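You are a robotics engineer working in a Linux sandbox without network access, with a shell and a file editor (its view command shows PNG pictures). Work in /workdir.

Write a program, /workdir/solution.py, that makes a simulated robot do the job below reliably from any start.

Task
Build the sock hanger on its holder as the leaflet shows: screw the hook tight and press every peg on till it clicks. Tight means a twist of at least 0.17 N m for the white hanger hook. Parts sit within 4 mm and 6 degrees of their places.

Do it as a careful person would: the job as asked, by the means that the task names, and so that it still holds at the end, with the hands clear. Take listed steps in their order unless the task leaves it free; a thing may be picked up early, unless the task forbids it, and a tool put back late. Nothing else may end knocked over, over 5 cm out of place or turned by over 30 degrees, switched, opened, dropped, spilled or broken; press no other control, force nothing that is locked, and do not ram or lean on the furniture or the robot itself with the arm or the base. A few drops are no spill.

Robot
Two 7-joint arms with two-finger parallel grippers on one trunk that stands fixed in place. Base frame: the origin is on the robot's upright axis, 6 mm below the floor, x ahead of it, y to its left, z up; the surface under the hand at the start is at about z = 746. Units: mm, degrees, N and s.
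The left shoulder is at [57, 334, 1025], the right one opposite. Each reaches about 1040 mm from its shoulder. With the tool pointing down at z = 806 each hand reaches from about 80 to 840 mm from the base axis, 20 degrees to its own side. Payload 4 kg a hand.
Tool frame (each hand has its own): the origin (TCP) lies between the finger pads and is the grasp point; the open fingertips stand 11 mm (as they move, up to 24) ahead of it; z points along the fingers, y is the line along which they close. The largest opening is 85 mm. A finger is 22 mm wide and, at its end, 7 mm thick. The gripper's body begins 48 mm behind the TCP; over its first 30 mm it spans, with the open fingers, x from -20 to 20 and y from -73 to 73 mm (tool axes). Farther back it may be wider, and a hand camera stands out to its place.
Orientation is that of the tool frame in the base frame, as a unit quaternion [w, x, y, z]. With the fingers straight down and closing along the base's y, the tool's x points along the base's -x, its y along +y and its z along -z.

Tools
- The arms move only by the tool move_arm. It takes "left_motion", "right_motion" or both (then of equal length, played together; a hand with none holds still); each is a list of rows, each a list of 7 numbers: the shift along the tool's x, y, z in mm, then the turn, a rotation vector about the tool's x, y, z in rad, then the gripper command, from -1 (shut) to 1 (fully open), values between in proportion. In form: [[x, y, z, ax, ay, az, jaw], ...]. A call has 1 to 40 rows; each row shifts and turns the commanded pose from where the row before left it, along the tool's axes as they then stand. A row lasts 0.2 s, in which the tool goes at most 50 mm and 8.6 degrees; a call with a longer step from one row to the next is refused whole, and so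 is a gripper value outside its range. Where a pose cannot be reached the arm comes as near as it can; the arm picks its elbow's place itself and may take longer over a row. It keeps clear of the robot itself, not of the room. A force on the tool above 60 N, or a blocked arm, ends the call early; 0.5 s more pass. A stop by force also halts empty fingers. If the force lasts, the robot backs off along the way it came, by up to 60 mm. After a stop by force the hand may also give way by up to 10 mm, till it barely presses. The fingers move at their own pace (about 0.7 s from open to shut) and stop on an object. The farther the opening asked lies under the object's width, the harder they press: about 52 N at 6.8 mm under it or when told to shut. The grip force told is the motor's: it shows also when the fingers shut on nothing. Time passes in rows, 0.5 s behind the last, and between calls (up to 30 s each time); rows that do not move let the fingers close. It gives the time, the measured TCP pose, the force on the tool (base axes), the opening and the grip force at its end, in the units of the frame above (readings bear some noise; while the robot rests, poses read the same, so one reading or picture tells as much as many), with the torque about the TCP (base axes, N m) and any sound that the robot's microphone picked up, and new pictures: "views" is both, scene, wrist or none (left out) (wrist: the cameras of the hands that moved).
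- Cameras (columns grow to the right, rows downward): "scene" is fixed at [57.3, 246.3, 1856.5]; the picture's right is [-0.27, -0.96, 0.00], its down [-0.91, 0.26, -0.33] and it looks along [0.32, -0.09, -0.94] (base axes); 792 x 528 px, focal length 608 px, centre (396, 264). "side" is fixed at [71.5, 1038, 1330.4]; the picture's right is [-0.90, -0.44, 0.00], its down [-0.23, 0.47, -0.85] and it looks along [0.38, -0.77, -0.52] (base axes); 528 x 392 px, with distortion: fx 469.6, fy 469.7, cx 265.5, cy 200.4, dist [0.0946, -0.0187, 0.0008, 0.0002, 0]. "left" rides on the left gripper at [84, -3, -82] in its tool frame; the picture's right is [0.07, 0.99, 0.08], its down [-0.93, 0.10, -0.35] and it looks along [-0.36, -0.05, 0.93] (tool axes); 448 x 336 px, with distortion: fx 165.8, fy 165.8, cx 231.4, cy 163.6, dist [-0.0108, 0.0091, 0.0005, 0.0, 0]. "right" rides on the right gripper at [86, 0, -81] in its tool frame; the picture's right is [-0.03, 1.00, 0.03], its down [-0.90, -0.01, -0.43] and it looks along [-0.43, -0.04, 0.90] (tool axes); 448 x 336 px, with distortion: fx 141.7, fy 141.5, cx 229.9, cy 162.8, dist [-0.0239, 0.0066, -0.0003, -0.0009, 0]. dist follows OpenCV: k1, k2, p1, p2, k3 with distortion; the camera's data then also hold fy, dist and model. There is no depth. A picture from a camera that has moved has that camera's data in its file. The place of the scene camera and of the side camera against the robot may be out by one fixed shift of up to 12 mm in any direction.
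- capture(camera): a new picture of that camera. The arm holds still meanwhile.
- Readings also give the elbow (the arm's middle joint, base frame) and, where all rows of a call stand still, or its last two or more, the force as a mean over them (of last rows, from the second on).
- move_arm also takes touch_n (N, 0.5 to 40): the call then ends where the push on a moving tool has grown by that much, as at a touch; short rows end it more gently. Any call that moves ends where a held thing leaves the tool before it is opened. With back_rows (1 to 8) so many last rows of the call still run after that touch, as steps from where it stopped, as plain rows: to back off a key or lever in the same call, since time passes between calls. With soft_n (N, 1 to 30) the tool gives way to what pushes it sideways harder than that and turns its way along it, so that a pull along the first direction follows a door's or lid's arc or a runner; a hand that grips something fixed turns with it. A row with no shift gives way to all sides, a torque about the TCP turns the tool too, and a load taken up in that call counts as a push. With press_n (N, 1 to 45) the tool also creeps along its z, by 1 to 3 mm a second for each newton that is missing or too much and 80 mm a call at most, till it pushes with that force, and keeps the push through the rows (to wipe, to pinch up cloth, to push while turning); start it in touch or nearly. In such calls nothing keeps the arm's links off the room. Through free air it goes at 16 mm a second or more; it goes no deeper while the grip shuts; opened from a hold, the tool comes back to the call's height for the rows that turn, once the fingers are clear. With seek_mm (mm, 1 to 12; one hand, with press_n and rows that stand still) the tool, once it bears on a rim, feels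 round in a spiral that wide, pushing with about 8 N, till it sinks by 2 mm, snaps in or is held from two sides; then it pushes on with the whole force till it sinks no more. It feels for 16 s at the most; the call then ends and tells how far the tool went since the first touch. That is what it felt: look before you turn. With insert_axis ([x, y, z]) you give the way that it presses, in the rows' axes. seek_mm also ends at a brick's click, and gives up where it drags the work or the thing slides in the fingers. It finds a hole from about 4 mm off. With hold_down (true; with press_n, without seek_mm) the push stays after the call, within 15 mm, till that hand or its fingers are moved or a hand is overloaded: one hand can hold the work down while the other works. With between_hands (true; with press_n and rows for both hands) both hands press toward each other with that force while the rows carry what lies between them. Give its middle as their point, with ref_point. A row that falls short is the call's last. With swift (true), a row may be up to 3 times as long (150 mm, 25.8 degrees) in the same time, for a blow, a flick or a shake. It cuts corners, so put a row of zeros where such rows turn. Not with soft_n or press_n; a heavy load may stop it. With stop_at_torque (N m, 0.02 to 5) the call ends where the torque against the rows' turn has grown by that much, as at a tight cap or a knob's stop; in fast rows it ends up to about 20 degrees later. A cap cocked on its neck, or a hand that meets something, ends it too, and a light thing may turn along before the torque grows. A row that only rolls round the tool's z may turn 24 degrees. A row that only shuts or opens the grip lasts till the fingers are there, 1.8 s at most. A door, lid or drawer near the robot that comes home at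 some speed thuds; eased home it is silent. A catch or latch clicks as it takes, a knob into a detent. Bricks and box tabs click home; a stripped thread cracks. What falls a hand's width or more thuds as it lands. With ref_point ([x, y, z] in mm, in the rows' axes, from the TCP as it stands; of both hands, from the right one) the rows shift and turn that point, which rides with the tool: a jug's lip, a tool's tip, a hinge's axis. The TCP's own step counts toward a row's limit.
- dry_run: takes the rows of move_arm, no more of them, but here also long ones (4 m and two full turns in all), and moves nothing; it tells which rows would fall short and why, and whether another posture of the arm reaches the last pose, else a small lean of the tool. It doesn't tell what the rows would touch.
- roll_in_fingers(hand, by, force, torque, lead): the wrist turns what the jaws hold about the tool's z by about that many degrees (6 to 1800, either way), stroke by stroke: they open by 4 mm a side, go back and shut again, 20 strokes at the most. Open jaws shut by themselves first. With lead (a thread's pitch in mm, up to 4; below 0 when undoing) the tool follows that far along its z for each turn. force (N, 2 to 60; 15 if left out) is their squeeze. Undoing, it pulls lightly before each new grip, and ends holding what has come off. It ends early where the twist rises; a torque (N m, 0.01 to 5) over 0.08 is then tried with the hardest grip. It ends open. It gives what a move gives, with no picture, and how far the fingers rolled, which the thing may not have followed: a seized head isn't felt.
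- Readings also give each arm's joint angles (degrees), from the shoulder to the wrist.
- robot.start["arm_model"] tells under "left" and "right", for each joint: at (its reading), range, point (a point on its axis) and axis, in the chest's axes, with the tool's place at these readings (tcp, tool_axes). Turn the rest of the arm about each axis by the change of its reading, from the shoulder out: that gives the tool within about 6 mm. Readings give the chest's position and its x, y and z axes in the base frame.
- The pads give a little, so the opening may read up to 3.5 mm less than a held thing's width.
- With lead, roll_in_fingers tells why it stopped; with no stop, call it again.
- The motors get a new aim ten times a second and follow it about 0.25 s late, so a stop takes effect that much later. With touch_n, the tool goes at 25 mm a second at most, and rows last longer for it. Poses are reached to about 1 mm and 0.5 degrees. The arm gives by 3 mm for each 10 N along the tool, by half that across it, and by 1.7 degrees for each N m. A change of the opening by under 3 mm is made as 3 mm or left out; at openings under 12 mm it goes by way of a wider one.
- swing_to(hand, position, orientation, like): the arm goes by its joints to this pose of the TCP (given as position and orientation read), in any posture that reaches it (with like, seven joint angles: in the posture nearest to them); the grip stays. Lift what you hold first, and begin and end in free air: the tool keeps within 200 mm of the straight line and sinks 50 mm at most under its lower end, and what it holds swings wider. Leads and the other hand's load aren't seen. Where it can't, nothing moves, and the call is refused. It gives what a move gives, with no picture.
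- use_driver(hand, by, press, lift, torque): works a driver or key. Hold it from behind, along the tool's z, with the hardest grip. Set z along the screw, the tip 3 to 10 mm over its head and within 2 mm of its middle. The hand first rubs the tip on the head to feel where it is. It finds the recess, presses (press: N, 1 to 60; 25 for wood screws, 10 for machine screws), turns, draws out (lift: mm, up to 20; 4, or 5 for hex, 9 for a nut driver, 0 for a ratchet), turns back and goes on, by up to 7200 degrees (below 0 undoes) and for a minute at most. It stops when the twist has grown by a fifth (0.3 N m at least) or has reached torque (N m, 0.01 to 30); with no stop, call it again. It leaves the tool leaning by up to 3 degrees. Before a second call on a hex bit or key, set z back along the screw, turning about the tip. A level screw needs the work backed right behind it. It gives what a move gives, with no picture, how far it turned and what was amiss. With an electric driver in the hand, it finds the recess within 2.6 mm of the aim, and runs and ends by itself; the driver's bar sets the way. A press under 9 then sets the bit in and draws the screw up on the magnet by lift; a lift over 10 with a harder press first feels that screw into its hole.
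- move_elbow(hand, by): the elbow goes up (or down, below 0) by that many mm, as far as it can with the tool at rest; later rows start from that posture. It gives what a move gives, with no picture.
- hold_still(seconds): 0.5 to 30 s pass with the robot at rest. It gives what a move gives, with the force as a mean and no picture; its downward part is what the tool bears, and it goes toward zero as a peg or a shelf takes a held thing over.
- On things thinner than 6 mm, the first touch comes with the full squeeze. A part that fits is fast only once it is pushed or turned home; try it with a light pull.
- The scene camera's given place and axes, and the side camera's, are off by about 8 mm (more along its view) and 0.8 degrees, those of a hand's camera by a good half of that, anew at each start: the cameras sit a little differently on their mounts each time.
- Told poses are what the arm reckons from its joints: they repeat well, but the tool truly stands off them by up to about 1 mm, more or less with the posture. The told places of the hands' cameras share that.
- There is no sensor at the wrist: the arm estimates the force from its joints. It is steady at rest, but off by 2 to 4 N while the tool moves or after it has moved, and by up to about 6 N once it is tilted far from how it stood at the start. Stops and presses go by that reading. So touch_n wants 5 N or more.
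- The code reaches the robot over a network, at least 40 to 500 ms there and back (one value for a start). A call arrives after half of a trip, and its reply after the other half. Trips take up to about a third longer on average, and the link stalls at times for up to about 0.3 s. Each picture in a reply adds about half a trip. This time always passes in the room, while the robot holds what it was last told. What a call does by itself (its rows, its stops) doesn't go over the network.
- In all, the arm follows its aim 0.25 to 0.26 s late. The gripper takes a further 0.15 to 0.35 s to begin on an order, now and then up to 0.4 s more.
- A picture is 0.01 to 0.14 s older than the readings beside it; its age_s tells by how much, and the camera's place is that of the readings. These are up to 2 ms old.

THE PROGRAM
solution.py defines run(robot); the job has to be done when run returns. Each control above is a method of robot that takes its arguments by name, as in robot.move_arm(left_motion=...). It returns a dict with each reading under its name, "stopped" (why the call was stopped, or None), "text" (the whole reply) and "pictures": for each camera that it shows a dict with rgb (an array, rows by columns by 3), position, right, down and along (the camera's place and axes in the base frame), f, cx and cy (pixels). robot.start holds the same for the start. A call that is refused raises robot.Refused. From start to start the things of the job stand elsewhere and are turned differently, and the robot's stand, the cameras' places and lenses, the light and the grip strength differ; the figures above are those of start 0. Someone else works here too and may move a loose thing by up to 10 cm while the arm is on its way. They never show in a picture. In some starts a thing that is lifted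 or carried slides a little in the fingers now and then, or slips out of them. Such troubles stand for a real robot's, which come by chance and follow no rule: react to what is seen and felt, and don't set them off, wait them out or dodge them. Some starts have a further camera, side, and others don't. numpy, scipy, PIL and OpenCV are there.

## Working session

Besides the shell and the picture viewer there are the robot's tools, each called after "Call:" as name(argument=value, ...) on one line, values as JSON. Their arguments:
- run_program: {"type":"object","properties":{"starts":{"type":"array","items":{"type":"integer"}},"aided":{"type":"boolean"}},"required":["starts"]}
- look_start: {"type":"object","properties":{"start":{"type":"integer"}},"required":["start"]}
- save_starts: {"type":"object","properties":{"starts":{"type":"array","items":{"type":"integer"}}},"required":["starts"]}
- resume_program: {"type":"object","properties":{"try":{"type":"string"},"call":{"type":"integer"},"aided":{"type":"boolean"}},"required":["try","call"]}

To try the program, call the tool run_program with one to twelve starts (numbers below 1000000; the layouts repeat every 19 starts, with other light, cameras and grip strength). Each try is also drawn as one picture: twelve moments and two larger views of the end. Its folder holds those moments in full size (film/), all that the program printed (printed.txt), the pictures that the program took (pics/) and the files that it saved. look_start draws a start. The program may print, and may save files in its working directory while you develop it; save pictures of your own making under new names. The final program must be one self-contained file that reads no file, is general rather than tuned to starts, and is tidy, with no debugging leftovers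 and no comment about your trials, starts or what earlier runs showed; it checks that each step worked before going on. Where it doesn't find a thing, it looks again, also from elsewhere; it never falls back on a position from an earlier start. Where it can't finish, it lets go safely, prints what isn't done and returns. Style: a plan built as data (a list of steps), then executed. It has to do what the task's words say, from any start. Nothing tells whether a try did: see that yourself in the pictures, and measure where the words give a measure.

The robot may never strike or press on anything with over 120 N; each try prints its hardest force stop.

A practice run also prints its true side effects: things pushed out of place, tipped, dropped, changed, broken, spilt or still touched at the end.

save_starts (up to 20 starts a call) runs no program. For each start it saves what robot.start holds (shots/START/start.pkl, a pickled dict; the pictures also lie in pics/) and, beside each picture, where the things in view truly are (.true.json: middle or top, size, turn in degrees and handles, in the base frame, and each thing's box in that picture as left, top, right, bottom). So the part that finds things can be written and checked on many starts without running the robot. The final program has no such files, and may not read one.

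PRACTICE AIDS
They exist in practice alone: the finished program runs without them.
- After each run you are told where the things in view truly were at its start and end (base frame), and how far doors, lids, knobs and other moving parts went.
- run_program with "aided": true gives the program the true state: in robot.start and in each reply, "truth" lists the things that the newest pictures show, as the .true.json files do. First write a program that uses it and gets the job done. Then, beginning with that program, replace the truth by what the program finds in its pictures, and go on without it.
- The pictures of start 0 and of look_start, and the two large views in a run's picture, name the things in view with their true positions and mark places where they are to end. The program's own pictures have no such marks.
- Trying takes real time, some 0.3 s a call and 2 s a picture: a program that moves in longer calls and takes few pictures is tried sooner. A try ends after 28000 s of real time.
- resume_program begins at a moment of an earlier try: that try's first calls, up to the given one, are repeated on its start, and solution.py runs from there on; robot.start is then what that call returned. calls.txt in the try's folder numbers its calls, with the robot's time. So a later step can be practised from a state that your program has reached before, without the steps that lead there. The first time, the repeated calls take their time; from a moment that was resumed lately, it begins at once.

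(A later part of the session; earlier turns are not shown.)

Call:
run_program(starts=[38,40,20,39,49,53,54,56,60,61,63,64], aided=true)

```text
start 38: the program ran to its end; ended at 2020 s after 900 calls; force stops 0; side effects: none; picture: runs/032_start38/film.png
truly, at the start (base frame, mm): teal hanger arm middle [283.0, 176.0, 757.0], turned -99.0 degrees; teal hanger arm middle [337.0, 344.0, 757.0], turned 180.0 degrees; teal hanger arm middle [392.0, 396.0, 757.0], turned 3.0 degrees; teal hanger arm middle [648.0, 334.0, 757.0], turned 7.0 degrees; teal hanger arm middle [611.0, 246.0, 757.0], turned -25.0 degrees; teal hanger arm middle [609.0, 445.0, 757.0], turned 62.0 degrees; white hanger hook middle [328.0, 587.0, 778.0], turned 58.0 degrees; yellow sock peg middle [653.0, -97.0, 794.0], turned -119.0 degrees; yellow sock peg middle [399.0, -66.0, 794.0], turned -101.0 degrees; yellow sock peg middle [337.0, -108.0, 794.0], turned -101.0 degrees; yellow sock peg middle [379.0, -170.0, 794.0], turned -101.0 degrees; yellow sock peg middle [628.0, -144.0, 794.0], turned -119.0 degrees; yellow sock peg middle [347.0, -56.0, 794.0], turned -101.0 degrees; pink sock peg middle [607.0, -72.0, 794.0], turned -119.0 degrees; pink sock peg middle [389.0, -118.0, 794.0], turned -101.0 degrees; pink sock peg middle [581.0, -119.0, 794.0], turned -119.0 degrees
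truly, at the end (base frame, mm): teal hanger arm middle [379.0, 118.0, 851.0], turned -152.0 degrees; teal hanger arm middle [381.0, 204.0, 851.0], turned 148.0 degrees; teal hanger arm middle [527.0, 115.0, 851.0], turned -31.0 degrees; teal hanger arm middle [529.0, 200.0, 851.0], turned 29.0 degrees; teal hanger arm middle [451.0, 74.0, 851.0], turned -92.0 degrees; teal hanger arm middle [456.0, 245.0, 851.0], turned 89.0 degrees; white hanger hook middle [454.0, 159.0, 918.0], turned -88.0 degrees; yellow sock peg middle [446.0, 63.0, 824.0], turned -91.0 degrees; yellow sock peg middle [461.0, 256.0, 824.0], turned 89.0 degrees; yellow sock peg middle [542.0, 201.0, 824.0], turned 31.0 degrees; yellow sock peg middle [367.0, 117.0, 824.0], turned -152.0 degrees; yellow sock peg middle [534.0, 105.0, 824.0], turned -31.0 degrees; yellow sock peg middle [374.0, 214.0, 824.0], turned 149.0 degrees; pink sock peg middle [462.0, 302.0, 824.0], turned 89.0 degrees; pink sock peg middle [335.0, 239.0, 824.0], turned 148.0 degrees; pink sock peg middle [326.0, 95.0, 824.0], turned -152.0 degrees
Could not press on outer peg 2 yet: the left hand was stopped: stopped (left hand): the held thing left the tool; the commanded po
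Could not press on outer peg 2 yet: the peg has left the fingers
The hanger is built.

start 40: the program ran to its end; ended at 1440 s after 672 calls; force stops 0; side effects: none; picture: runs/032_start40/film.png
truly, at the start (base frame, mm): teal hanger arm middle [346.0, 400.0, 749.0], turned 84.0 degrees; teal hanger arm middle [406.0, 327.0, 749.0], turned -94.0 degrees; teal hanger arm middle [372.0, 187.0, 749.0], turned 177.0 degrees; teal hanger arm middle [276.0, -18.0, 749.0], turned -100.0 degrees; teal hanger arm middle [523.0, 203.0, 749.0], turned -25.0 degrees; teal hanger arm middle [573.0, 314.0, 749.0], turned -33.0 degrees; white hanger hook middle [541.0, 407.0, 769.0], turned -12.0 degrees; yellow sock peg middle [305.0, -215.0, 785.0], turned -98.0 degrees; yellow sock peg middle [432.0, -135.0, 785.0], turned -60.0 degrees; yellow sock peg middle [481.0, -223.0, 785.0], turned -60.0 degrees; yellow sock peg middle [351.0, -270.0, 785.0], turned -96.0 degrees; yellow sock peg middle [476.0, -110.0, 785.0], turned -60.0 degrees; yellow sock peg middle [300.0, -266.0, 785.0], turned -96.0 degrees; pink sock peg middle [295.0, -316.0, 785.0], turned -97.0 degrees; pink sock peg middle [356.0, -220.0, 785.0], turned -97.0 degrees; pink sock peg middle [525.0, -199.0, 785.0], turned -61.0 degrees
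truly, at the end (base frame, mm): teal hanger arm middle [506.0, 75.0, 839.0], turned 26.0 degrees; teal hanger arm middle [500.0, -7.0, 839.0], turned -34.0 degrees; teal hanger arm middle [365.0, 85.0, 839.0], turned 146.0 degrees; teal hanger arm middle [427.0, -43.0, 839.0], turned -94.0 degrees; teal hanger arm middle [359.0, 3.0, 839.0], turned -154.0 degrees; teal hanger arm middle [439.0, 120.0, 839.0], turned 85.0 degrees; white hanger hook middle [432.0, 39.0, 903.0], turned -136.0 degrees; yellow sock peg middle [422.0, -53.0, 813.0], turned -94.0 degrees; yellow sock peg middle [444.0, 131.0, 813.0], turned 85.0 degrees; yellow sock peg middle [358.0, 94.0, 813.0], turned 147.0 degrees; yellow sock peg middle [517.0, 76.0, 813.0], turned 28.0 degrees; yellow sock peg middle [347.0, 3.0, 813.0], turned -152.0 degrees; yellow sock peg middle [506.0, -16.0, 813.0], turned -33.0 degrees; pink sock peg middle [419.0, -97.0, 813.0], turned -94.0 degrees; pink sock peg middle [308.0, -16.0, 813.0], turned -154.0 degrees; pink sock peg middle [557.0, 95.0, 813.0], turned 27.0 degrees
The hanger is built.

start 20: the program ran to its end; ended at 1894 s after 735 calls; force stops 0; side effects: none; picture: runs/032_start20/film.png
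truly, at the start (base frame, mm): teal hanger arm middle [552.0, 155.0, 761.0], turned 10.0 degrees; teal hanger arm middle [485.0, 270.0, 761.0], turned 25.0 degrees; teal hanger arm middle [709.0, 191.0, 761.0], turned -4.0 degrees; teal hanger arm middle [469.0, -156.0, 761.0], turned -52.0 degrees; teal hanger arm middle [434.0, 351.0, 761.0], turned 96.0 degrees; teal hanger arm middle [502.0, 502.0, 761.0], turned 145.0 degrees; white hanger hook middle [703.0, -226.0, 781.0], turned -95.0 degrees; pink sock peg middle [756.0, 352.0, 797.0], turned -97.0 degrees; pink sock peg middle [794.0, 244.0, 797.0], turned -97.0 degrees; pink sock peg middle [750.0, 301.0, 797.0], turned -97.0 degrees; pink sock peg middle [536.0, -371.0, 797.0], turned -90.0 degrees; pink sock peg middle [743.0, 250.0, 797.0], turned -97.0 degrees; pink sock peg middle [534.0, -269.0, 797.0], turned -90.0 degrees; yellow sock peg middle [483.0, -270.0, 797.0], turned -89.0 degrees; yellow sock peg middle [807.0, 345.0, 797.0], turned -96.0 degrees; yellow sock peg middle [484.0, -322.0, 797.0], turned -89.0 degrees
truly, at the end (base frame, mm): teal hanger arm middle [686.0, -45.0, 851.0], turned -28.0 degrees; teal hanger arm middle [683.0, 39.0, 851.0], turned 34.0 degrees; teal hanger arm middle [607.0, 76.0, 850.0], turned 96.0 degrees; teal hanger arm middle [616.0, -89.0, 851.0], turned -89.0 degrees; teal hanger arm middle [540.0, 32.0, 851.0], turned 152.0 degrees; teal hanger arm middle [544.0, -50.0, 851.0], turned -149.0 degrees; white hanger hook middle [614.0, -7.0, 916.0], turned 105.0 degrees; pink sock peg middle [756.0, 352.0, 797.0], turned -98.0 degrees; pink sock peg middle [611.0, -100.0, 825.0], turned -87.0 degrees; pink sock peg middle [750.0, 301.0, 797.0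], turned -98.0 degrees; pink sock peg middle [536.0, -371.0, 797.0], turned -90.0 degrees; pink sock peg middle [609.0, 87.0, 825.0], turned 96.0 degrees; pink sock peg middle [534.0, -269.0, 797.0], turned -90.0 degrees; yellow sock peg middle [483.0, -270.0, 797.0], turned -89.0 degrees; yellow sock peg middle [807.0, 345.0, 797.0], turned -96.0 degrees; yellow sock peg middle [484.0, -322.0, 797.0], turned -89.0 degrees
Could not fit arm 2 yet: the left hand fell short of its aim
Could not fit arm 2 yet: the left hand was stopped: stopped (left hand): the held thing left the tool; the commanded pose is now t
Could not fit arm 2 yet: the arm or a thing near it is not where it was seen
Could not press on inner peg 2 yet: the peg is not seen in its seat
Could not press on inner peg 2 yet: the peg does not click
Could not press on inner peg 2 yet: the peg is not seen in its seat
Could not press on inner peg 2 yet: the peg is not seen in its seat
Could not press on inner peg 2 yet: the peg does not click
Could not press on inner peg 2 yet: the peg is not seen in its seat
Could not press on inner peg 2 yet: the peg does not click
Could not press on inner peg 2 yet: the peg is not seen in its seat
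Not done: press on inner peg 2; press on inner peg 3; press on inner peg 4; press on inner peg 5; press on inner peg 6; square the

start 39: the program ran to its end; ended at 1588 s after 733 calls; force stops 0; side effects: none; picture: runs/032_start39/film.png
truly, at the start (base frame, mm): teal hanger arm middle [552.0, 155.0, 761.0], turned 10.0 degrees; teal hanger arm middle [485.0, 270.0, 761.0], turned 25.0 degrees; teal hanger arm middle [709.0, 191.0, 761.0], turned -4.0 degrees; teal hanger arm middle [469.0, -156.0, 761.0], turned -52.0 degrees; teal hanger arm middle [434.0, 351.0, 761.0], turned 96.0 degrees; teal hanger arm middle [502.0, 502.0, 761.0], turned 145.0 degrees; white hanger hook middle [703.0, -225.0, 781.0], turned -95.0 degrees; pink sock peg middle [756.0, 352.0, 797.0], turned -97.0 degrees; pink sock peg middle [794.0, 244.0, 797.0], turned -97.0 degrees; pink sock peg middle [750.0, 301.0, 797.0], turned -97.0 degrees; pink sock peg middle [536.0, -371.0, 797.0], turned -90.0 degrees; pink sock peg middle [743.0, 250.0, 797.0], turned -97.0 degrees; pink sock peg middle [534.0, -269.0, 797.0], turned -90.0 degrees; yellow sock peg middle [483.0, -270.0, 797.0], turned -89.0 degrees; yellow sock peg middle [807.0, 345.0, 797.0], turned -96.0 degrees; yellow sock peg middle [484.0, -322.0, 797.0], turned -89.0 degrees
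truly, at the end (base frame, mm): teal hanger arm middle [686.0, -46.0, 851.0], turned -28.0 degrees; teal hanger arm middle [685.0, 35.0, 851.0], turned 31.0 degrees; teal hanger arm middle [614.0, 76.0, 851.0], turned 90.0 degrees; teal hanger arm middle [614.0, -89.0, 851.0], turned -89.0 degrees; teal hanger arm middle [542.0, 34.0, 851.0], turned 150.0 degrees; teal hanger arm middle [542.0, -48.0, 851.0], turned -149.0 degrees; white hanger hook middle [614.0, -7.0, 916.0], turned 102.0 degrees; pink sock peg middle [535.0, 43.0, 825.0], turned 150.0 degrees; pink sock peg middle [609.0, -100.0, 825.0], turned -89.0 degrees; pink sock peg middle [618.0, 87.0, 825.0], turned 90.0 degrees; pink sock peg middle [696.0, 37.0, 825.0], turned 31.0 degrees; pink sock peg middle [531.0, -50.0, 825.0], turned -150.0 degrees; pink sock peg middle [693.0, -55.0, 825.0], turned -28.0 degrees; yellow sock peg middle [734.0, 60.0, 825.0], turned 33.0 degrees; yellow sock peg middle [496.0, 65.0, 825.0], turned 150.0 degrees; yellow sock peg middle [610.0, -144.0, 825.0], turned -88.0 degrees
Could not press on outer peg 4 yet: the peg seems 4.8 mm and 1 degrees off its seat
The hanger is built.

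start 49: the program ran to its end; ended at 1470 s after 683 calls; force stops 0; side effects: none; picture: runs/032_start49/film.png
truly, at the start (base frame, mm): teal hanger arm middle [412.0, 274.0, 750.0], turned -60.0 degrees; teal hanger arm middle [440.0, 455.0, 750.0], turned 45.0 degrees; teal hanger arm middle [501.0, 349.0, 750.0], turned -12.0 degrees; teal hanger arm middle [639.0, 268.0, 750.0], turned -104.0 degrees; teal hanger arm middle [746.0, 415.0, 750.0], turned -60.0 degrees; teal hanger arm middle [560.0, 248.0, 750.0], turned -70.0 degrees; white hanger hook middle [537.0, 423.0, 794.0], turned -52.0 degrees; pink sock peg middle [366.0, -123.0, 787.0], turned -102.0 degrees; pink sock peg middle [394.0, -238.0, 787.0], turned -103.0 degrees; pink sock peg middle [495.0, -308.0, 787.0], turned -122.0 degrees; pink sock peg middle [417.0, -135.0, 787.0], turned -103.0 degrees; pink sock peg middle [451.0, -279.0, 787.0], turned -122.0 degrees; pink sock peg middle [523.0, -263.0, 787.0], turned -122.0 degrees; yellow sock peg middle [507.0, -191.0, 787.0], turned -123.0 degrees; yellow sock peg middle [479.0, -235.0, 787.0], turned -123.0 degrees; yellow sock peg middle [354.0, -175.0, 787.0], turned -103.0 degrees
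truly, at the end (base frame, mm): teal hanger arm middle [524.0, -24.0, 843.0], turned -96.0 degrees; teal hanger arm middle [611.0, 95.0, 843.0], turned 24.0 degrees; teal hanger arm middle [602.0, 11.0, 843.0], turned -36.0 degrees; teal hanger arm middle [541.0, 145.0, 843.0], turned 85.0 degrees; teal hanger arm middle [464.0, 112.0, 843.0], turned 143.0 degrees; teal hanger arm middle [455.0, 27.0, 843.0], turned -157.0 degrees; white hanger hook middle [533.0, 61.0, 910.0], turned 80.0 degrees; pink sock peg middle [548.0, 156.0, 816.0], turned 84.0 degrees; pink sock peg middle [443.0, 27.0, 816.0], turned -157.0 degrees; pink sock peg middle [458.0, 123.0, 816.0], turned 144.0 degrees; pink sock peg middle [623.0, 95.0, 816.0], turned 25.0 degrees; pink sock peg middle [608.0, 0.0, 816.0], turned -35.0 degrees; pink sock peg middle [518.0, -34.0, 816.0], turned -94.0 degrees; yellow sock peg middle [401.0, 9.0, 816.0], turned -158.0 degrees; yellow sock peg middle [514.0, -80.0, 816.0], turned -95.0 degrees; yellow sock peg middle [422.0, 150.0, 816.0], turned 144.0 degrees
The hanger is built.

start 53: the program ran to its end; ended at 1430 s after 625 calls; force stops 0; side effects: none; picture: runs/032_start53/film.png
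truly, at the start (base frame, mm): teal hanger arm middle [381.0, 126.0, 757.0], turned -146.0 degrees; teal hanger arm middle [345.0, 223.0, 757.0], turned 163.0 degrees; teal hanger arm middle [308.0, 399.0, 757.0], turned 142.0 degrees; teal hanger arm middle [539.0, 174.0, 757.0], turned 5.0 degrees; teal hanger arm middle [254.0, -44.0, 757.0], turned -74.0 degrees; teal hanger arm middle [501.0, 255.0, 757.0], turned -40.0 degrees; white hanger hook middle [527.0, -218.0, 779.0], turned -96.0 degrees; yellow sock peg middle [274.0, -229.0, 795.0], turned -63.0 degrees; yellow sock peg middle [491.0, 475.0, 795.0], turned -110.0 degrees; yellow sock peg middle [298.0, -277.0, 795.0], turned -63.0 degrees; yellow sock peg middle [322.0, -205.0, 795.0], turned -63.0 degrees; yellow sock peg middle [505.0, 355.0, 795.0], turned -110.0 degrees; yellow sock peg middle [370.0, -301.0, 795.0], turned -62.0 degrees; pink sock peg middle [346.0, -253.0, 795.0], turned -63.0 degrees; pink sock peg middle [542.0, 456.0, 795.0], turned -110.0 degrees; pink sock peg middle [473.0, 424.0, 795.0], turned -110.0 degrees
truly, at the end (base frame, mm): teal hanger arm middle [340.0, -64.0, 853.0], turned -153.0 degrees; teal hanger arm middle [422.0, 62.0, 853.0], turned 87.0 degrees; teal hanger arm middle [344.0, 23.0, 853.0], turned 147.0 degrees; teal hanger arm middle [494.0, 15.0, 853.0], turned 27.0 degrees; teal hanger arm middle [490.0, -72.0, 853.0], turned -33.0 degrees; teal hanger arm middle [413.0, -112.0, 853.0], turned -92.0 degrees; white hanger hook middle [417.0, -25.0, 921.0], turned 113.0 degrees; yellow sock peg middle [407.0, -123.0, 825.0], turned -92.0 degrees; yellow sock peg middle [338.0, 34.0, 825.0], turned 148.0 degrees; yellow sock peg middle [497.0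, -82.0, 825.0], turned -33.0 degrees; yellow sock peg middle [507.0, 15.0, 825.0], turned 28.0 degrees; yellow sock peg middle [327.0, -65.0, 825.0], turned -152.0 degrees; yellow sock peg middle [427.0, 73.0, 825.0], turned 87.0 degrees; pink sock peg middle [405.0, -169.0, 825.0], turned -93.0 degrees; pink sock peg middle [429.0, 120.0, 825.0], turned 86.0 degrees; pink sock peg middle [299.0, 59.0, 825.0], turned 148.0 degrees
The hanger is built.

start 54: the program ran to its end; ended at 1554 s after 750 calls; force stops 0; side effects: none; picture: runs/032_start54/film.png
truly, at the start (base frame, mm): teal hanger arm middle [391.0, 150.0, 742.0], turned -9.0 degrees; teal hanger arm middle [414.0, 279.0, 742.0], turned -9.0 degrees; teal hanger arm middle [311.0, 399.0, 742.0], turned -149.0 degrees; teal hanger arm middle [550.0, 114.0, 742.0], turned 146.0 degrees; teal hanger arm middle [312.0, 102.0, 742.0], turned -161.0 degrees; teal hanger arm middle [579.0, 226.0, 742.0], turned 51.0 degrees; white hanger hook middle [363.0, -238.0, 763.0], turned -70.0 degrees; yellow sock peg middle [478.0, 378.0, 779.0], turned 20.0 degrees; yellow sock peg middle [580.0, -111.0, 779.0], turned -103.0 degrees; yellow sock peg middle [631.0, -125.0, 779.0], turned -103.0 degrees; yellow sock peg middle [528.0, 396.0, 779.0], turned 20.0 degrees; yellow sock peg middle [577.0, 414.0, 779.0], turned 20.0 degrees; yellow sock peg middle [554.0, -214.0, 779.0], turned -103.0 degrees; pink sock peg middle [460.0, 427.0, 779.0], turned 18.0 degrees; pink sock peg middle [509.0, 445.0, 779.0], turned 18.0 degrees; pink sock peg middle [567.0, -163.0, 779.0], turned -105.0 degrees
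truly, at the end (base frame, mm): teal hanger arm middle [506.0, -56.0, 836.0], turned -30.0 degrees; teal hanger arm middle [432.0, -98.0, 836.0], turned -90.0 degrees; teal hanger arm middle [358.0, -54.0, 836.0], turned -151.0 degrees; teal hanger arm middle [436.0, 72.0, 835.0], turned 87.0 degrees; teal hanger arm middle [359.0, 29.0, 836.0], turned 150.0 degrees; teal hanger arm middle [507.0, 29.0, 836.0], turned 30.0 degrees; white hanger hook middle [433.0, -13.0, 902.0], turned 5.0 degrees; yellow sock peg middle [519.0, 30.0, 809.0], turned 29.0 degrees; yellow sock peg middle [427.0, -110.0, 809.0], turned -90.0 degrees; yellow sock peg middle [442.0, 83.0, 809.0], turned 90.0 degrees; yellow sock peg middle [514.0, -66.0, 809.0], turned -28.0 degrees; yellow sock peg middle [346.0, -56.0, 809.0], turned -151.0 degrees; yellow sock peg middle [352.0, 39.0, 809.0], turned 152.0 degrees; pink sock peg middle [559.0, 53.0, 809.0], turned 31.0 degrees; pink sock peg middle [444.0, 129.0, 809.0], turned 88.0 degrees; pink sock peg middle [306.0, -78.0, 809.0], turned -151.0 degrees
The hanger is built.

start 56: the program ran to its end; ended at 1285 s after 541 calls; force stops 0; side effects: none; picture: runs/032_start56/film.png
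truly, at the start (base frame, mm): teal hanger arm middle [414.0, 113.0, 742.0], turned -6.0 degrees; teal hanger arm middle [405.0, 210.0, 742.0], turned 8.0 degrees; teal hanger arm middle [386.0, 330.0, 742.0], turned 82.0 degrees; teal hanger arm middle [554.0, 210.0, 742.0], turned -104.0 degrees; teal hanger arm middle [365.0, -139.0, 742.0], turned -30.0 degrees; teal hanger arm middle [653.0, 128.0, 742.0], turned -74.0 degrees; white hanger hook middle [572.0, -230.0, 763.0], turned 79.0 degrees; pink sock peg middle [390.0, -361.0, 778.0], turned -75.0 degrees; pink sock peg middle [363.0, -261.0, 778.0], turned -75.0 degrees; pink sock peg middle [340.0, -375.0, 778.0], turned -75.0 degrees; pink sock peg middle [481.0, 448.0, 778.0], turned 7.0 degrees; pink sock peg middle [313.0, -274.0, 778.0], turned -75.0 degrees; pink sock peg middle [533.0, 454.0, 778.0], turned 7.0 degrees; yellow sock peg middle [436.0, 390.0, 778.0], turned 7.0 degrees; yellow sock peg middle [430.0, 441.0, 778.0], turned 7.0 degrees; yellow sock peg middle [377.0, -311.0, 778.0], turned -75.0 degrees
truly, at the end (base frame, mm): teal hanger arm middle [472.0, -117.0, 834.0], turned -95.0 degrees; teal hanger arm middle [554.0, 4.0, 834.0], turned 26.0 degrees; teal hanger arm middle [484.0, 51.0, 834.0], turned 87.0 degrees; teal hanger arm middle [410.0, 15.0, 834.0], turned 144.0 degrees; teal hanger arm middle [548.0, -80.0, 834.0], turned -34.0 degrees; teal hanger arm middle [403.0, -70.0, 834.0], turned -154.0 degrees; white hanger hook middle [479.0, -33.0, 900.0], turned -120.0 degrees; pink sock peg middle [404.0, 26.0, 807.0], turned 145.0 degrees; pink sock peg middle [490.0, 62.0, 807.0], turned 87.0 degrees; pink sock peg middle [567.0, 4.0, 807.0], turned 27.0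 degrees; pink sock peg middle [391.0, -70.0, 807.0], turned -153.0 degrees; pink sock peg middle [466.0, -127.0, 807.0], turned -95.0 degrees; pink sock peg middle [555.0, -89.0, 807.0], turned -34.0 degrees; yellow sock peg middle [367.0, 52.0, 807.0], turned 144.0 degrees; yellow sock peg middle [351.0, -90.0, 807.0], turned -154.0 degrees; yellow sock peg middle [592.0, -115.0, 807.0], turned -33.0 degrees
The hanger is built.

start 60: the program ran to its end; ended at 1687 s after 628 calls; force stops 0; side effects: none; picture: runs/032_start60/film.png
truly, at the start (base frame, mm): teal hanger arm middle [311.0, 13.0, 749.0], turned -64.0 degrees; teal hanger arm middle [396.0, 347.0, 749.0], turned 71.0 degrees; teal hanger arm middle [262.0, 401.0, 749.0], turned 133.0 degrees; teal hanger arm middle [516.0, 259.0, 749.0], turned -45.0 degrees; teal hanger arm middle [605.0, 331.0, 749.0], turned 97.0 degrees; teal hanger arm middle [555.0, 489.0, 749.0], turned -24.0 degrees; white hanger hook middle [574.0, -42.0, 769.0], turned 83.0 degrees; pink sock peg middle [318.0, 644.0, 784.0], turned -139.0 degrees; pink sock peg middle [313.0, 573.0, 784.0], turned -139.0 degrees; pink sock peg middle [280.0, 611.0, 784.0], turned -139.0 degrees; pink sock peg middle [337.0, -203.0, 784.0], turned -60.0 degrees; pink sock peg middle [243.0, 578.0, 784.0], turned -139.0 degrees; pink sock peg middle [311.0, -160.0, 784.0], turned -60.0 degrees; yellow sock peg middle [351.0, 606.0, 784.0], turned -138.0 degrees; yellow sock peg middle [328.0, -92.0, 784.0], turned -59.0 degrees; yellow sock peg middle [286.0, -117.0, 784.0], turned -59.0 degrees
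truly, at the end (base frame, mm): teal hanger arm middle [473.0, 93.0, 837.0], turned -29.0 degrees; teal hanger arm middle [472.0, 173.0, 837.0], turned 31.0 degrees; teal hanger arm middle [332.0, 171.0, 837.0], turned 152.0 degrees; teal hanger arm middle [333.0, 91.0, 837.0], turned -149.0 degrees; teal hanger arm middle [402.0, 212.0, 837.0], turned 90.0 degrees; teal hanger arm middle [404.0, 51.0, 837.0], turned -89.0 degrees; white hanger hook middle [403.0, 132.0, 900.0], turned -75.0 degrees; pink sock peg middle [325.0, 180.0, 812.0], turned 151.0 degrees; pink sock peg middle [407.0, 223.0, 812.0], turned 89.0 degrees; pink sock peg middle [483.0, 174.0, 812.0], turned 31.0 degrees; pink sock peg middle [480.0, 83.0, 812.0], turned -28.0 degrees; pink sock peg middle [322.0, 89.0, 812.0], turned -149.0 degrees; pink sock peg middle [400.0, 41.0, 812.0], turned -88.0 degrees; yellow sock peg middle [407.0, 266.0, 811.0], turned 92.0 degrees; yellow sock peg middle [521.0, 196.0, 812.0], turned 31.0 degrees; yellow sock peg middle [285.0, 67.0, 811.0], turned -150.0 degrees
Could not fit arm 3 yet: the arm or a thing near it is not where it was seen
The hanger is built.

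start 61: the program did not end by itself; ended at 115 s after 42 calls; force stops 0; side effects: none; picture: runs/032_start61/film.png
truly, at the start (base frame, mm): teal hanger arm middle [400.0, 376.0, 747.0], turned -167.0 degrees; teal hanger arm middle [294.0, 281.0, 747.0], turned -112.0 degrees; teal hanger arm middle [400.0, 474.0, 747.0], turned 9.0 degrees; teal hanger arm middle [519.0, 343.0, 747.0], turned -8.0 degrees; teal hanger arm middle [548.0, 437.0, 747.0], turned 2.0 degrees; teal hanger arm middle [316.0, 610.0, 747.0], turned 83.0 degrees; white hanger hook middle [455.0, 598.0, 769.0], turned 36.0 degrees; yellow sock peg middle [624.0, -120.0, 785.0], turned -98.0 degrees; yellow sock peg middle [382.0, -88.0, 785.0], turned -83.0 degrees; yellow sock peg middle [617.0, -173.0, 785.0], turned -98.0 degrees; yellow sock peg middle [396.0, -194.0, 785.0], turned -83.0 degrees; yellow sock peg middle [343.0, -201.0, 785.0], turned -83.0 degrees; yellow sock peg middle [564.0, -167.0, 785.0], turned -98.0 degrees; pink sock peg middle [577.0, -60.0, 785.0], turned -97.0 degrees; pink sock peg middle [329.0, -94.0, 785.0], turned -82.0 degrees; pink sock peg middle [630.0, -67.0, 785.0], turned -97.0 degrees
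truly, at the end (base frame, mm): teal hanger arm middle [400.0, 376.0, 747.0], turned -167.0 degrees; teal hanger arm middle [294.0, 281.0, 747.0], turned -112.0 degrees; teal hanger arm middle [400.0, 474.0, 747.0], turned 9.0 degrees; teal hanger arm middle [519.0, 343.0, 747.0], turned -8.0 degrees; teal hanger arm middle [548.0, 437.0, 747.0], turned 2.0 degrees; teal hanger arm middle [316.0, 610.0, 747.0], turned 83.0 degrees; white hanger hook middle [455.0, 598.0, 769.0], turned 36.0 degrees; yellow sock peg middle [624.0, -120.0, 785.0], turned -98.0 degrees; yellow sock peg middle [382.0, -88.0, 785.0], turned -83.0 degrees; yellow sock peg middle [617.0, -173.0, 785.0], turned -98.0 degrees; yellow sock peg middle [396.0, -194.0, 785.0], turned -83.0 degrees; yellow sock peg middle [343.0, -201.0, 785.0], turned -83.0 degrees; yellow sock peg middle [564.0, -167.0, 785.0], turned -98.0 degrees; pink sock peg middle [577.0, -60.0, 785.0], turned -97.0 degrees; pink sock peg middle [329.0, -94.0, 785.0], turned -82.0 degrees; pink sock peg middle [630.0, -67.0, 785.0], turned -97.0 degrees

start 63: the program ran to its end; ended at 1528 s after 546 calls; force stops 0; side effects: none; picture: runs/032_start63/film.png
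truly, at the start (base frame, mm): teal hanger arm middle [494.0, 196.0, 755.0], turned -34.0 degrees; teal hanger arm middle [345.0, 189.0, 755.0], turned -16.0 degrees; teal hanger arm middle [369.0, 283.0, 755.0], turned -13.0 degrees; teal hanger arm middle [529.0, 434.0, 755.0], turned 83.0 degrees; teal hanger arm middle [640.0, -43.0, 755.0], turned -106.0 degrees; teal hanger arm middle [288.0, 70.0, 755.0], turned 97.0 degrees; white hanger hook middle [414.0, 416.0, 776.0], turned -152.0 degrees; yellow sock peg middle [508.0, -167.0, 792.0], turned -121.0 degrees; yellow sock peg middle [378.0, -244.0, 792.0], turned -88.0 degrees; yellow sock peg middle [328.0, -298.0, 792.0], turned -88.0 degrees; yellow sock peg middle [380.0, -296.0, 792.0], turned -88.0 degrees; yellow sock peg middle [452.0, -254.0, 792.0], turned -121.0 degrees; yellow sock peg middle [381.0, -348.0, 792.0], turned -88.0 degrees; pink sock peg middle [496.0, -282.0, 792.0], turned -123.0 degrees; pink sock peg middle [552.0, -195.0, 792.0], turned -123.0 degrees; pink sock peg middle [480.0, -211.0, 792.0], turned -123.0 degrees
truly, at the end (base frame, mm): teal hanger arm middle [433.0, -77.0, 847.0], turned -92.0 degrees; teal hanger arm middle [436.0, 90.0, 847.0], turned 88.0 degrees; teal hanger arm middle [362.0, -35.0, 847.0], turned -150.0 degrees; teal hanger arm middle [508.0, 47.0, 847.0], turned 28.0 degrees; teal hanger arm middle [508.0, -35.0, 847.0], turned -29.0 degrees; teal hanger arm middle [363.0, 49.0, 847.0], turned 150.0 degrees; white hanger hook middle [435.0, 7.0, 913.0], turned -95.0 degrees; yellow sock peg middle [428.0, -88.0, 821.0], turned -89.0 degrees; yellow sock peg middle [442.0, 101.0, 821.0], turned 89.0 degrees; yellow sock peg middle [515.0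, -45.0, 821.0], turned -29.0 degrees; yellow sock peg middle [355.0, 58.0, 821.0], turned 152.0 degrees; yellow sock peg middle [521.0, 48.0, 821.0], turned 31.0 degrees; yellow sock peg middle [350.0, -37.0, 821.0], turned -149.0 degrees; pink sock peg middle [560.0, 69.0, 821.0], turned 29.0 degrees; pink sock peg middle [311.0, -59.0, 821.0], turned -151.0 degrees; pink sock peg middle [316.0, 80.0, 821.0], turned 151.0 degrees
The hanger is built.

start 64: the program ran to its end; ended at 2038 s after 910 calls; force stops 0; side effects: none; picture: runs/032_start64/film.png
truly, at the start (base frame, mm): teal hanger arm middle [312.0, 390.0, 750.0], turned -171.0 degrees; teal hanger arm middle [257.0, 66.0, 750.0], turned -128.0 degrees; teal hanger arm middle [306.0, 330.0, 750.0], turned -8.0 degrees; teal hanger arm middle [579.0, -57.0, 750.0], turned -62.0 degrees; teal hanger arm middle [544.0, 183.0, 750.0], turned 156.0 degrees; teal hanger arm middle [483.0, 387.0, 750.0], turned 111.0 degrees; white hanger hook middle [360.0, 223.0, 771.0], turned -14.0 degrees; pink sock peg middle [365.0, -275.0, 786.0], turned -94.0 degrees; pink sock peg middle [492.0, -243.0, 786.0], turned -105.0 degrees; pink sock peg middle [370.0, -174.0, 786.0], turned -94.0 degrees; pink sock peg middle [554.0, -207.0, 786.0], turned -105.0 degrees; pink sock peg middle [541.0, -256.0, 786.0], turned -102.0 degrees; pink sock peg middle [319.0, -172.0, 786.0], turned -94.0 degrees; yellow sock peg middle [367.0, -225.0, 786.0], turned -93.0 degrees; yellow sock peg middle [567.0, -158.0, 786.0], turned -103.0 degrees; yellow sock peg middle [317.0, -222.0, 786.0], turned -93.0 degrees
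truly, at the end (base frame, mm): teal hanger arm middle [419.0, 111.0, 840.0], turned 88.0 degrees; teal hanger arm middle [346.0, 72.0, 840.0], turned 149.0 degrees; teal hanger arm middle [344.0, -9.0, 840.0], turned -151.0 degrees; teal hanger arm middle [414.0, -52.0, 840.0], turned -91.0 degrees; teal hanger arm middle [487.0, 69.0, 840.0], turned 29.0 degrees; teal hanger arm middle [485.0, -13.0, 840.0], turned -31.0 degrees; white hanger hook middle [416.0, 29.0, 904.0], turned 139.0 degrees; pink sock peg middle [425.0, 121.0, 814.0], turned 88.0 degrees; pink sock peg middle [499.0, 69.0, 814.0], turned 30.0 degrees; pink sock peg middle [333.0, -11.0, 814.0], turned -151.0 degrees; pink sock peg middle [492.0, -22.0, 814.0], turned -30.0 degrees; pink sock peg middle [339.0, 81.0, 814.0], turned 150.0 degrees; pink sock peg middle [409.0, -62.0, 814.0], turned -92.0 degrees; yellow sock peg middle [537.0, 91.0, 814.0], turned 29.0 degrees; yellow sock peg middle [294.0, -32.0, 814.0], turned -151.0 degrees; yellow sock peg middle [530.0, -44.0, 814.0], turned -32.0 degrees
Could not fit arm 1 yet: the right hand was stopped: stopped (right hand): the held thing left the tool; the commanded pose is now
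Could not fit arm 3 yet: the left hand meets something
Could not fit arm 3 yet: the fingers shut to 12.9 mm, which is not the arm's width
Could not fit arm 6 yet: the arm or a thing near it is not where it was seen
Could not fit arm 6 yet: the right hand fell short of its aim
The hanger is built.
```

```bash
cd /workdir; tail -8 runs/032_start61/out.txt | cut -c1-200; cat runs/032_start61/printed.txt | tail; tail -3 runs/032_start61/calls.txt; ls -la runs/032_start61; ls -la --time-style=full-iso runs/032*/out.txt | cut -c24-
```

```text
  pic 20 look
  104-108 swing r [ 583  -73 1016] by 40 dq 1 err 0.6 gap 85.0 [26, 40, 0, 54, 0, 86, 1] 
  pic 21 look
  108-110 swing r [ 580 -271 1016] by 20 dq 0 err 0.6 gap 85.0 [6, 31, 0, 70, 0, 79, 1] 
  pic 22 look
  110-114 swing r [ 371 -272 1016] by 38 dq 3 err 0.5 gap 85.0 [10, 3, 0, 109, 0, 68, 1] 
  pic 23 look
STEP read the leaflet 0 cpu 4 call 42
40 110.8 s capture
41 113.8 s swing_to
42 114.2 s capture
total 13412
drwxr-xr-x  4 agent agent     4096 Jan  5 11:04 .
drwxr-xr-x 72 agent agent     4096 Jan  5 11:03 ..
-rw-r--r--  1 agent agent      776 Jan  1  1970 calls.txt
drwxr-xr-x  2 agent agent     4096 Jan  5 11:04 film
-rw-r--r--  1 agent agent  1596528 Jan  1  1970 film.png
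-rw-r--r--  1 agent agent 11987985 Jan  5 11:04 log.pks
-rw-r--r--  1 agent agent     2471 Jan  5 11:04 out.txt
drwxr-xr-x  2 agent agent     4096 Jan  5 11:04 pics
-rw-r--r--  1 agent agent        0 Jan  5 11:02 printed.txt
-rw-r--r--  1 agent agent   119063 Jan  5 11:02 solution.py
t 73477 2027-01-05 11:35:55.371156281 +0000 runs/032_start20/out.txt
t 89369 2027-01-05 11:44:39.545663427 +0000 runs/032_start38/out.txt
t 76937 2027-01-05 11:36:44.318691073 +0000 runs/032_start39/out.txt
t 68129 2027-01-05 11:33:54.609639855 +0000 runs/032_start40/out.txt
t 71745 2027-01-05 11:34:43.605641646 +0000 runs/032_start49/out.txt
t 66677 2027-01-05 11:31:03.329633595 +0000 runs/032_start53/out.txt
t 78346 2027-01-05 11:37:11.685825992 +0000 runs/032_start54/out.txt
t 57326 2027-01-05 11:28:23.146490286 +0000 runs/032_start56/out.txt
t 65794 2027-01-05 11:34:43.425641639 +0000 runs/032_start60/out.txt
t  2471 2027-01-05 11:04:01.725574326 +0000 runs/032_start61/out.txt
t 57562 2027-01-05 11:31:43.465635062 +0000 runs/032_start63/out.txt
t 91765 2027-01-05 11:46:39.942886971 +0000 runs/032_start64/out.txt
```

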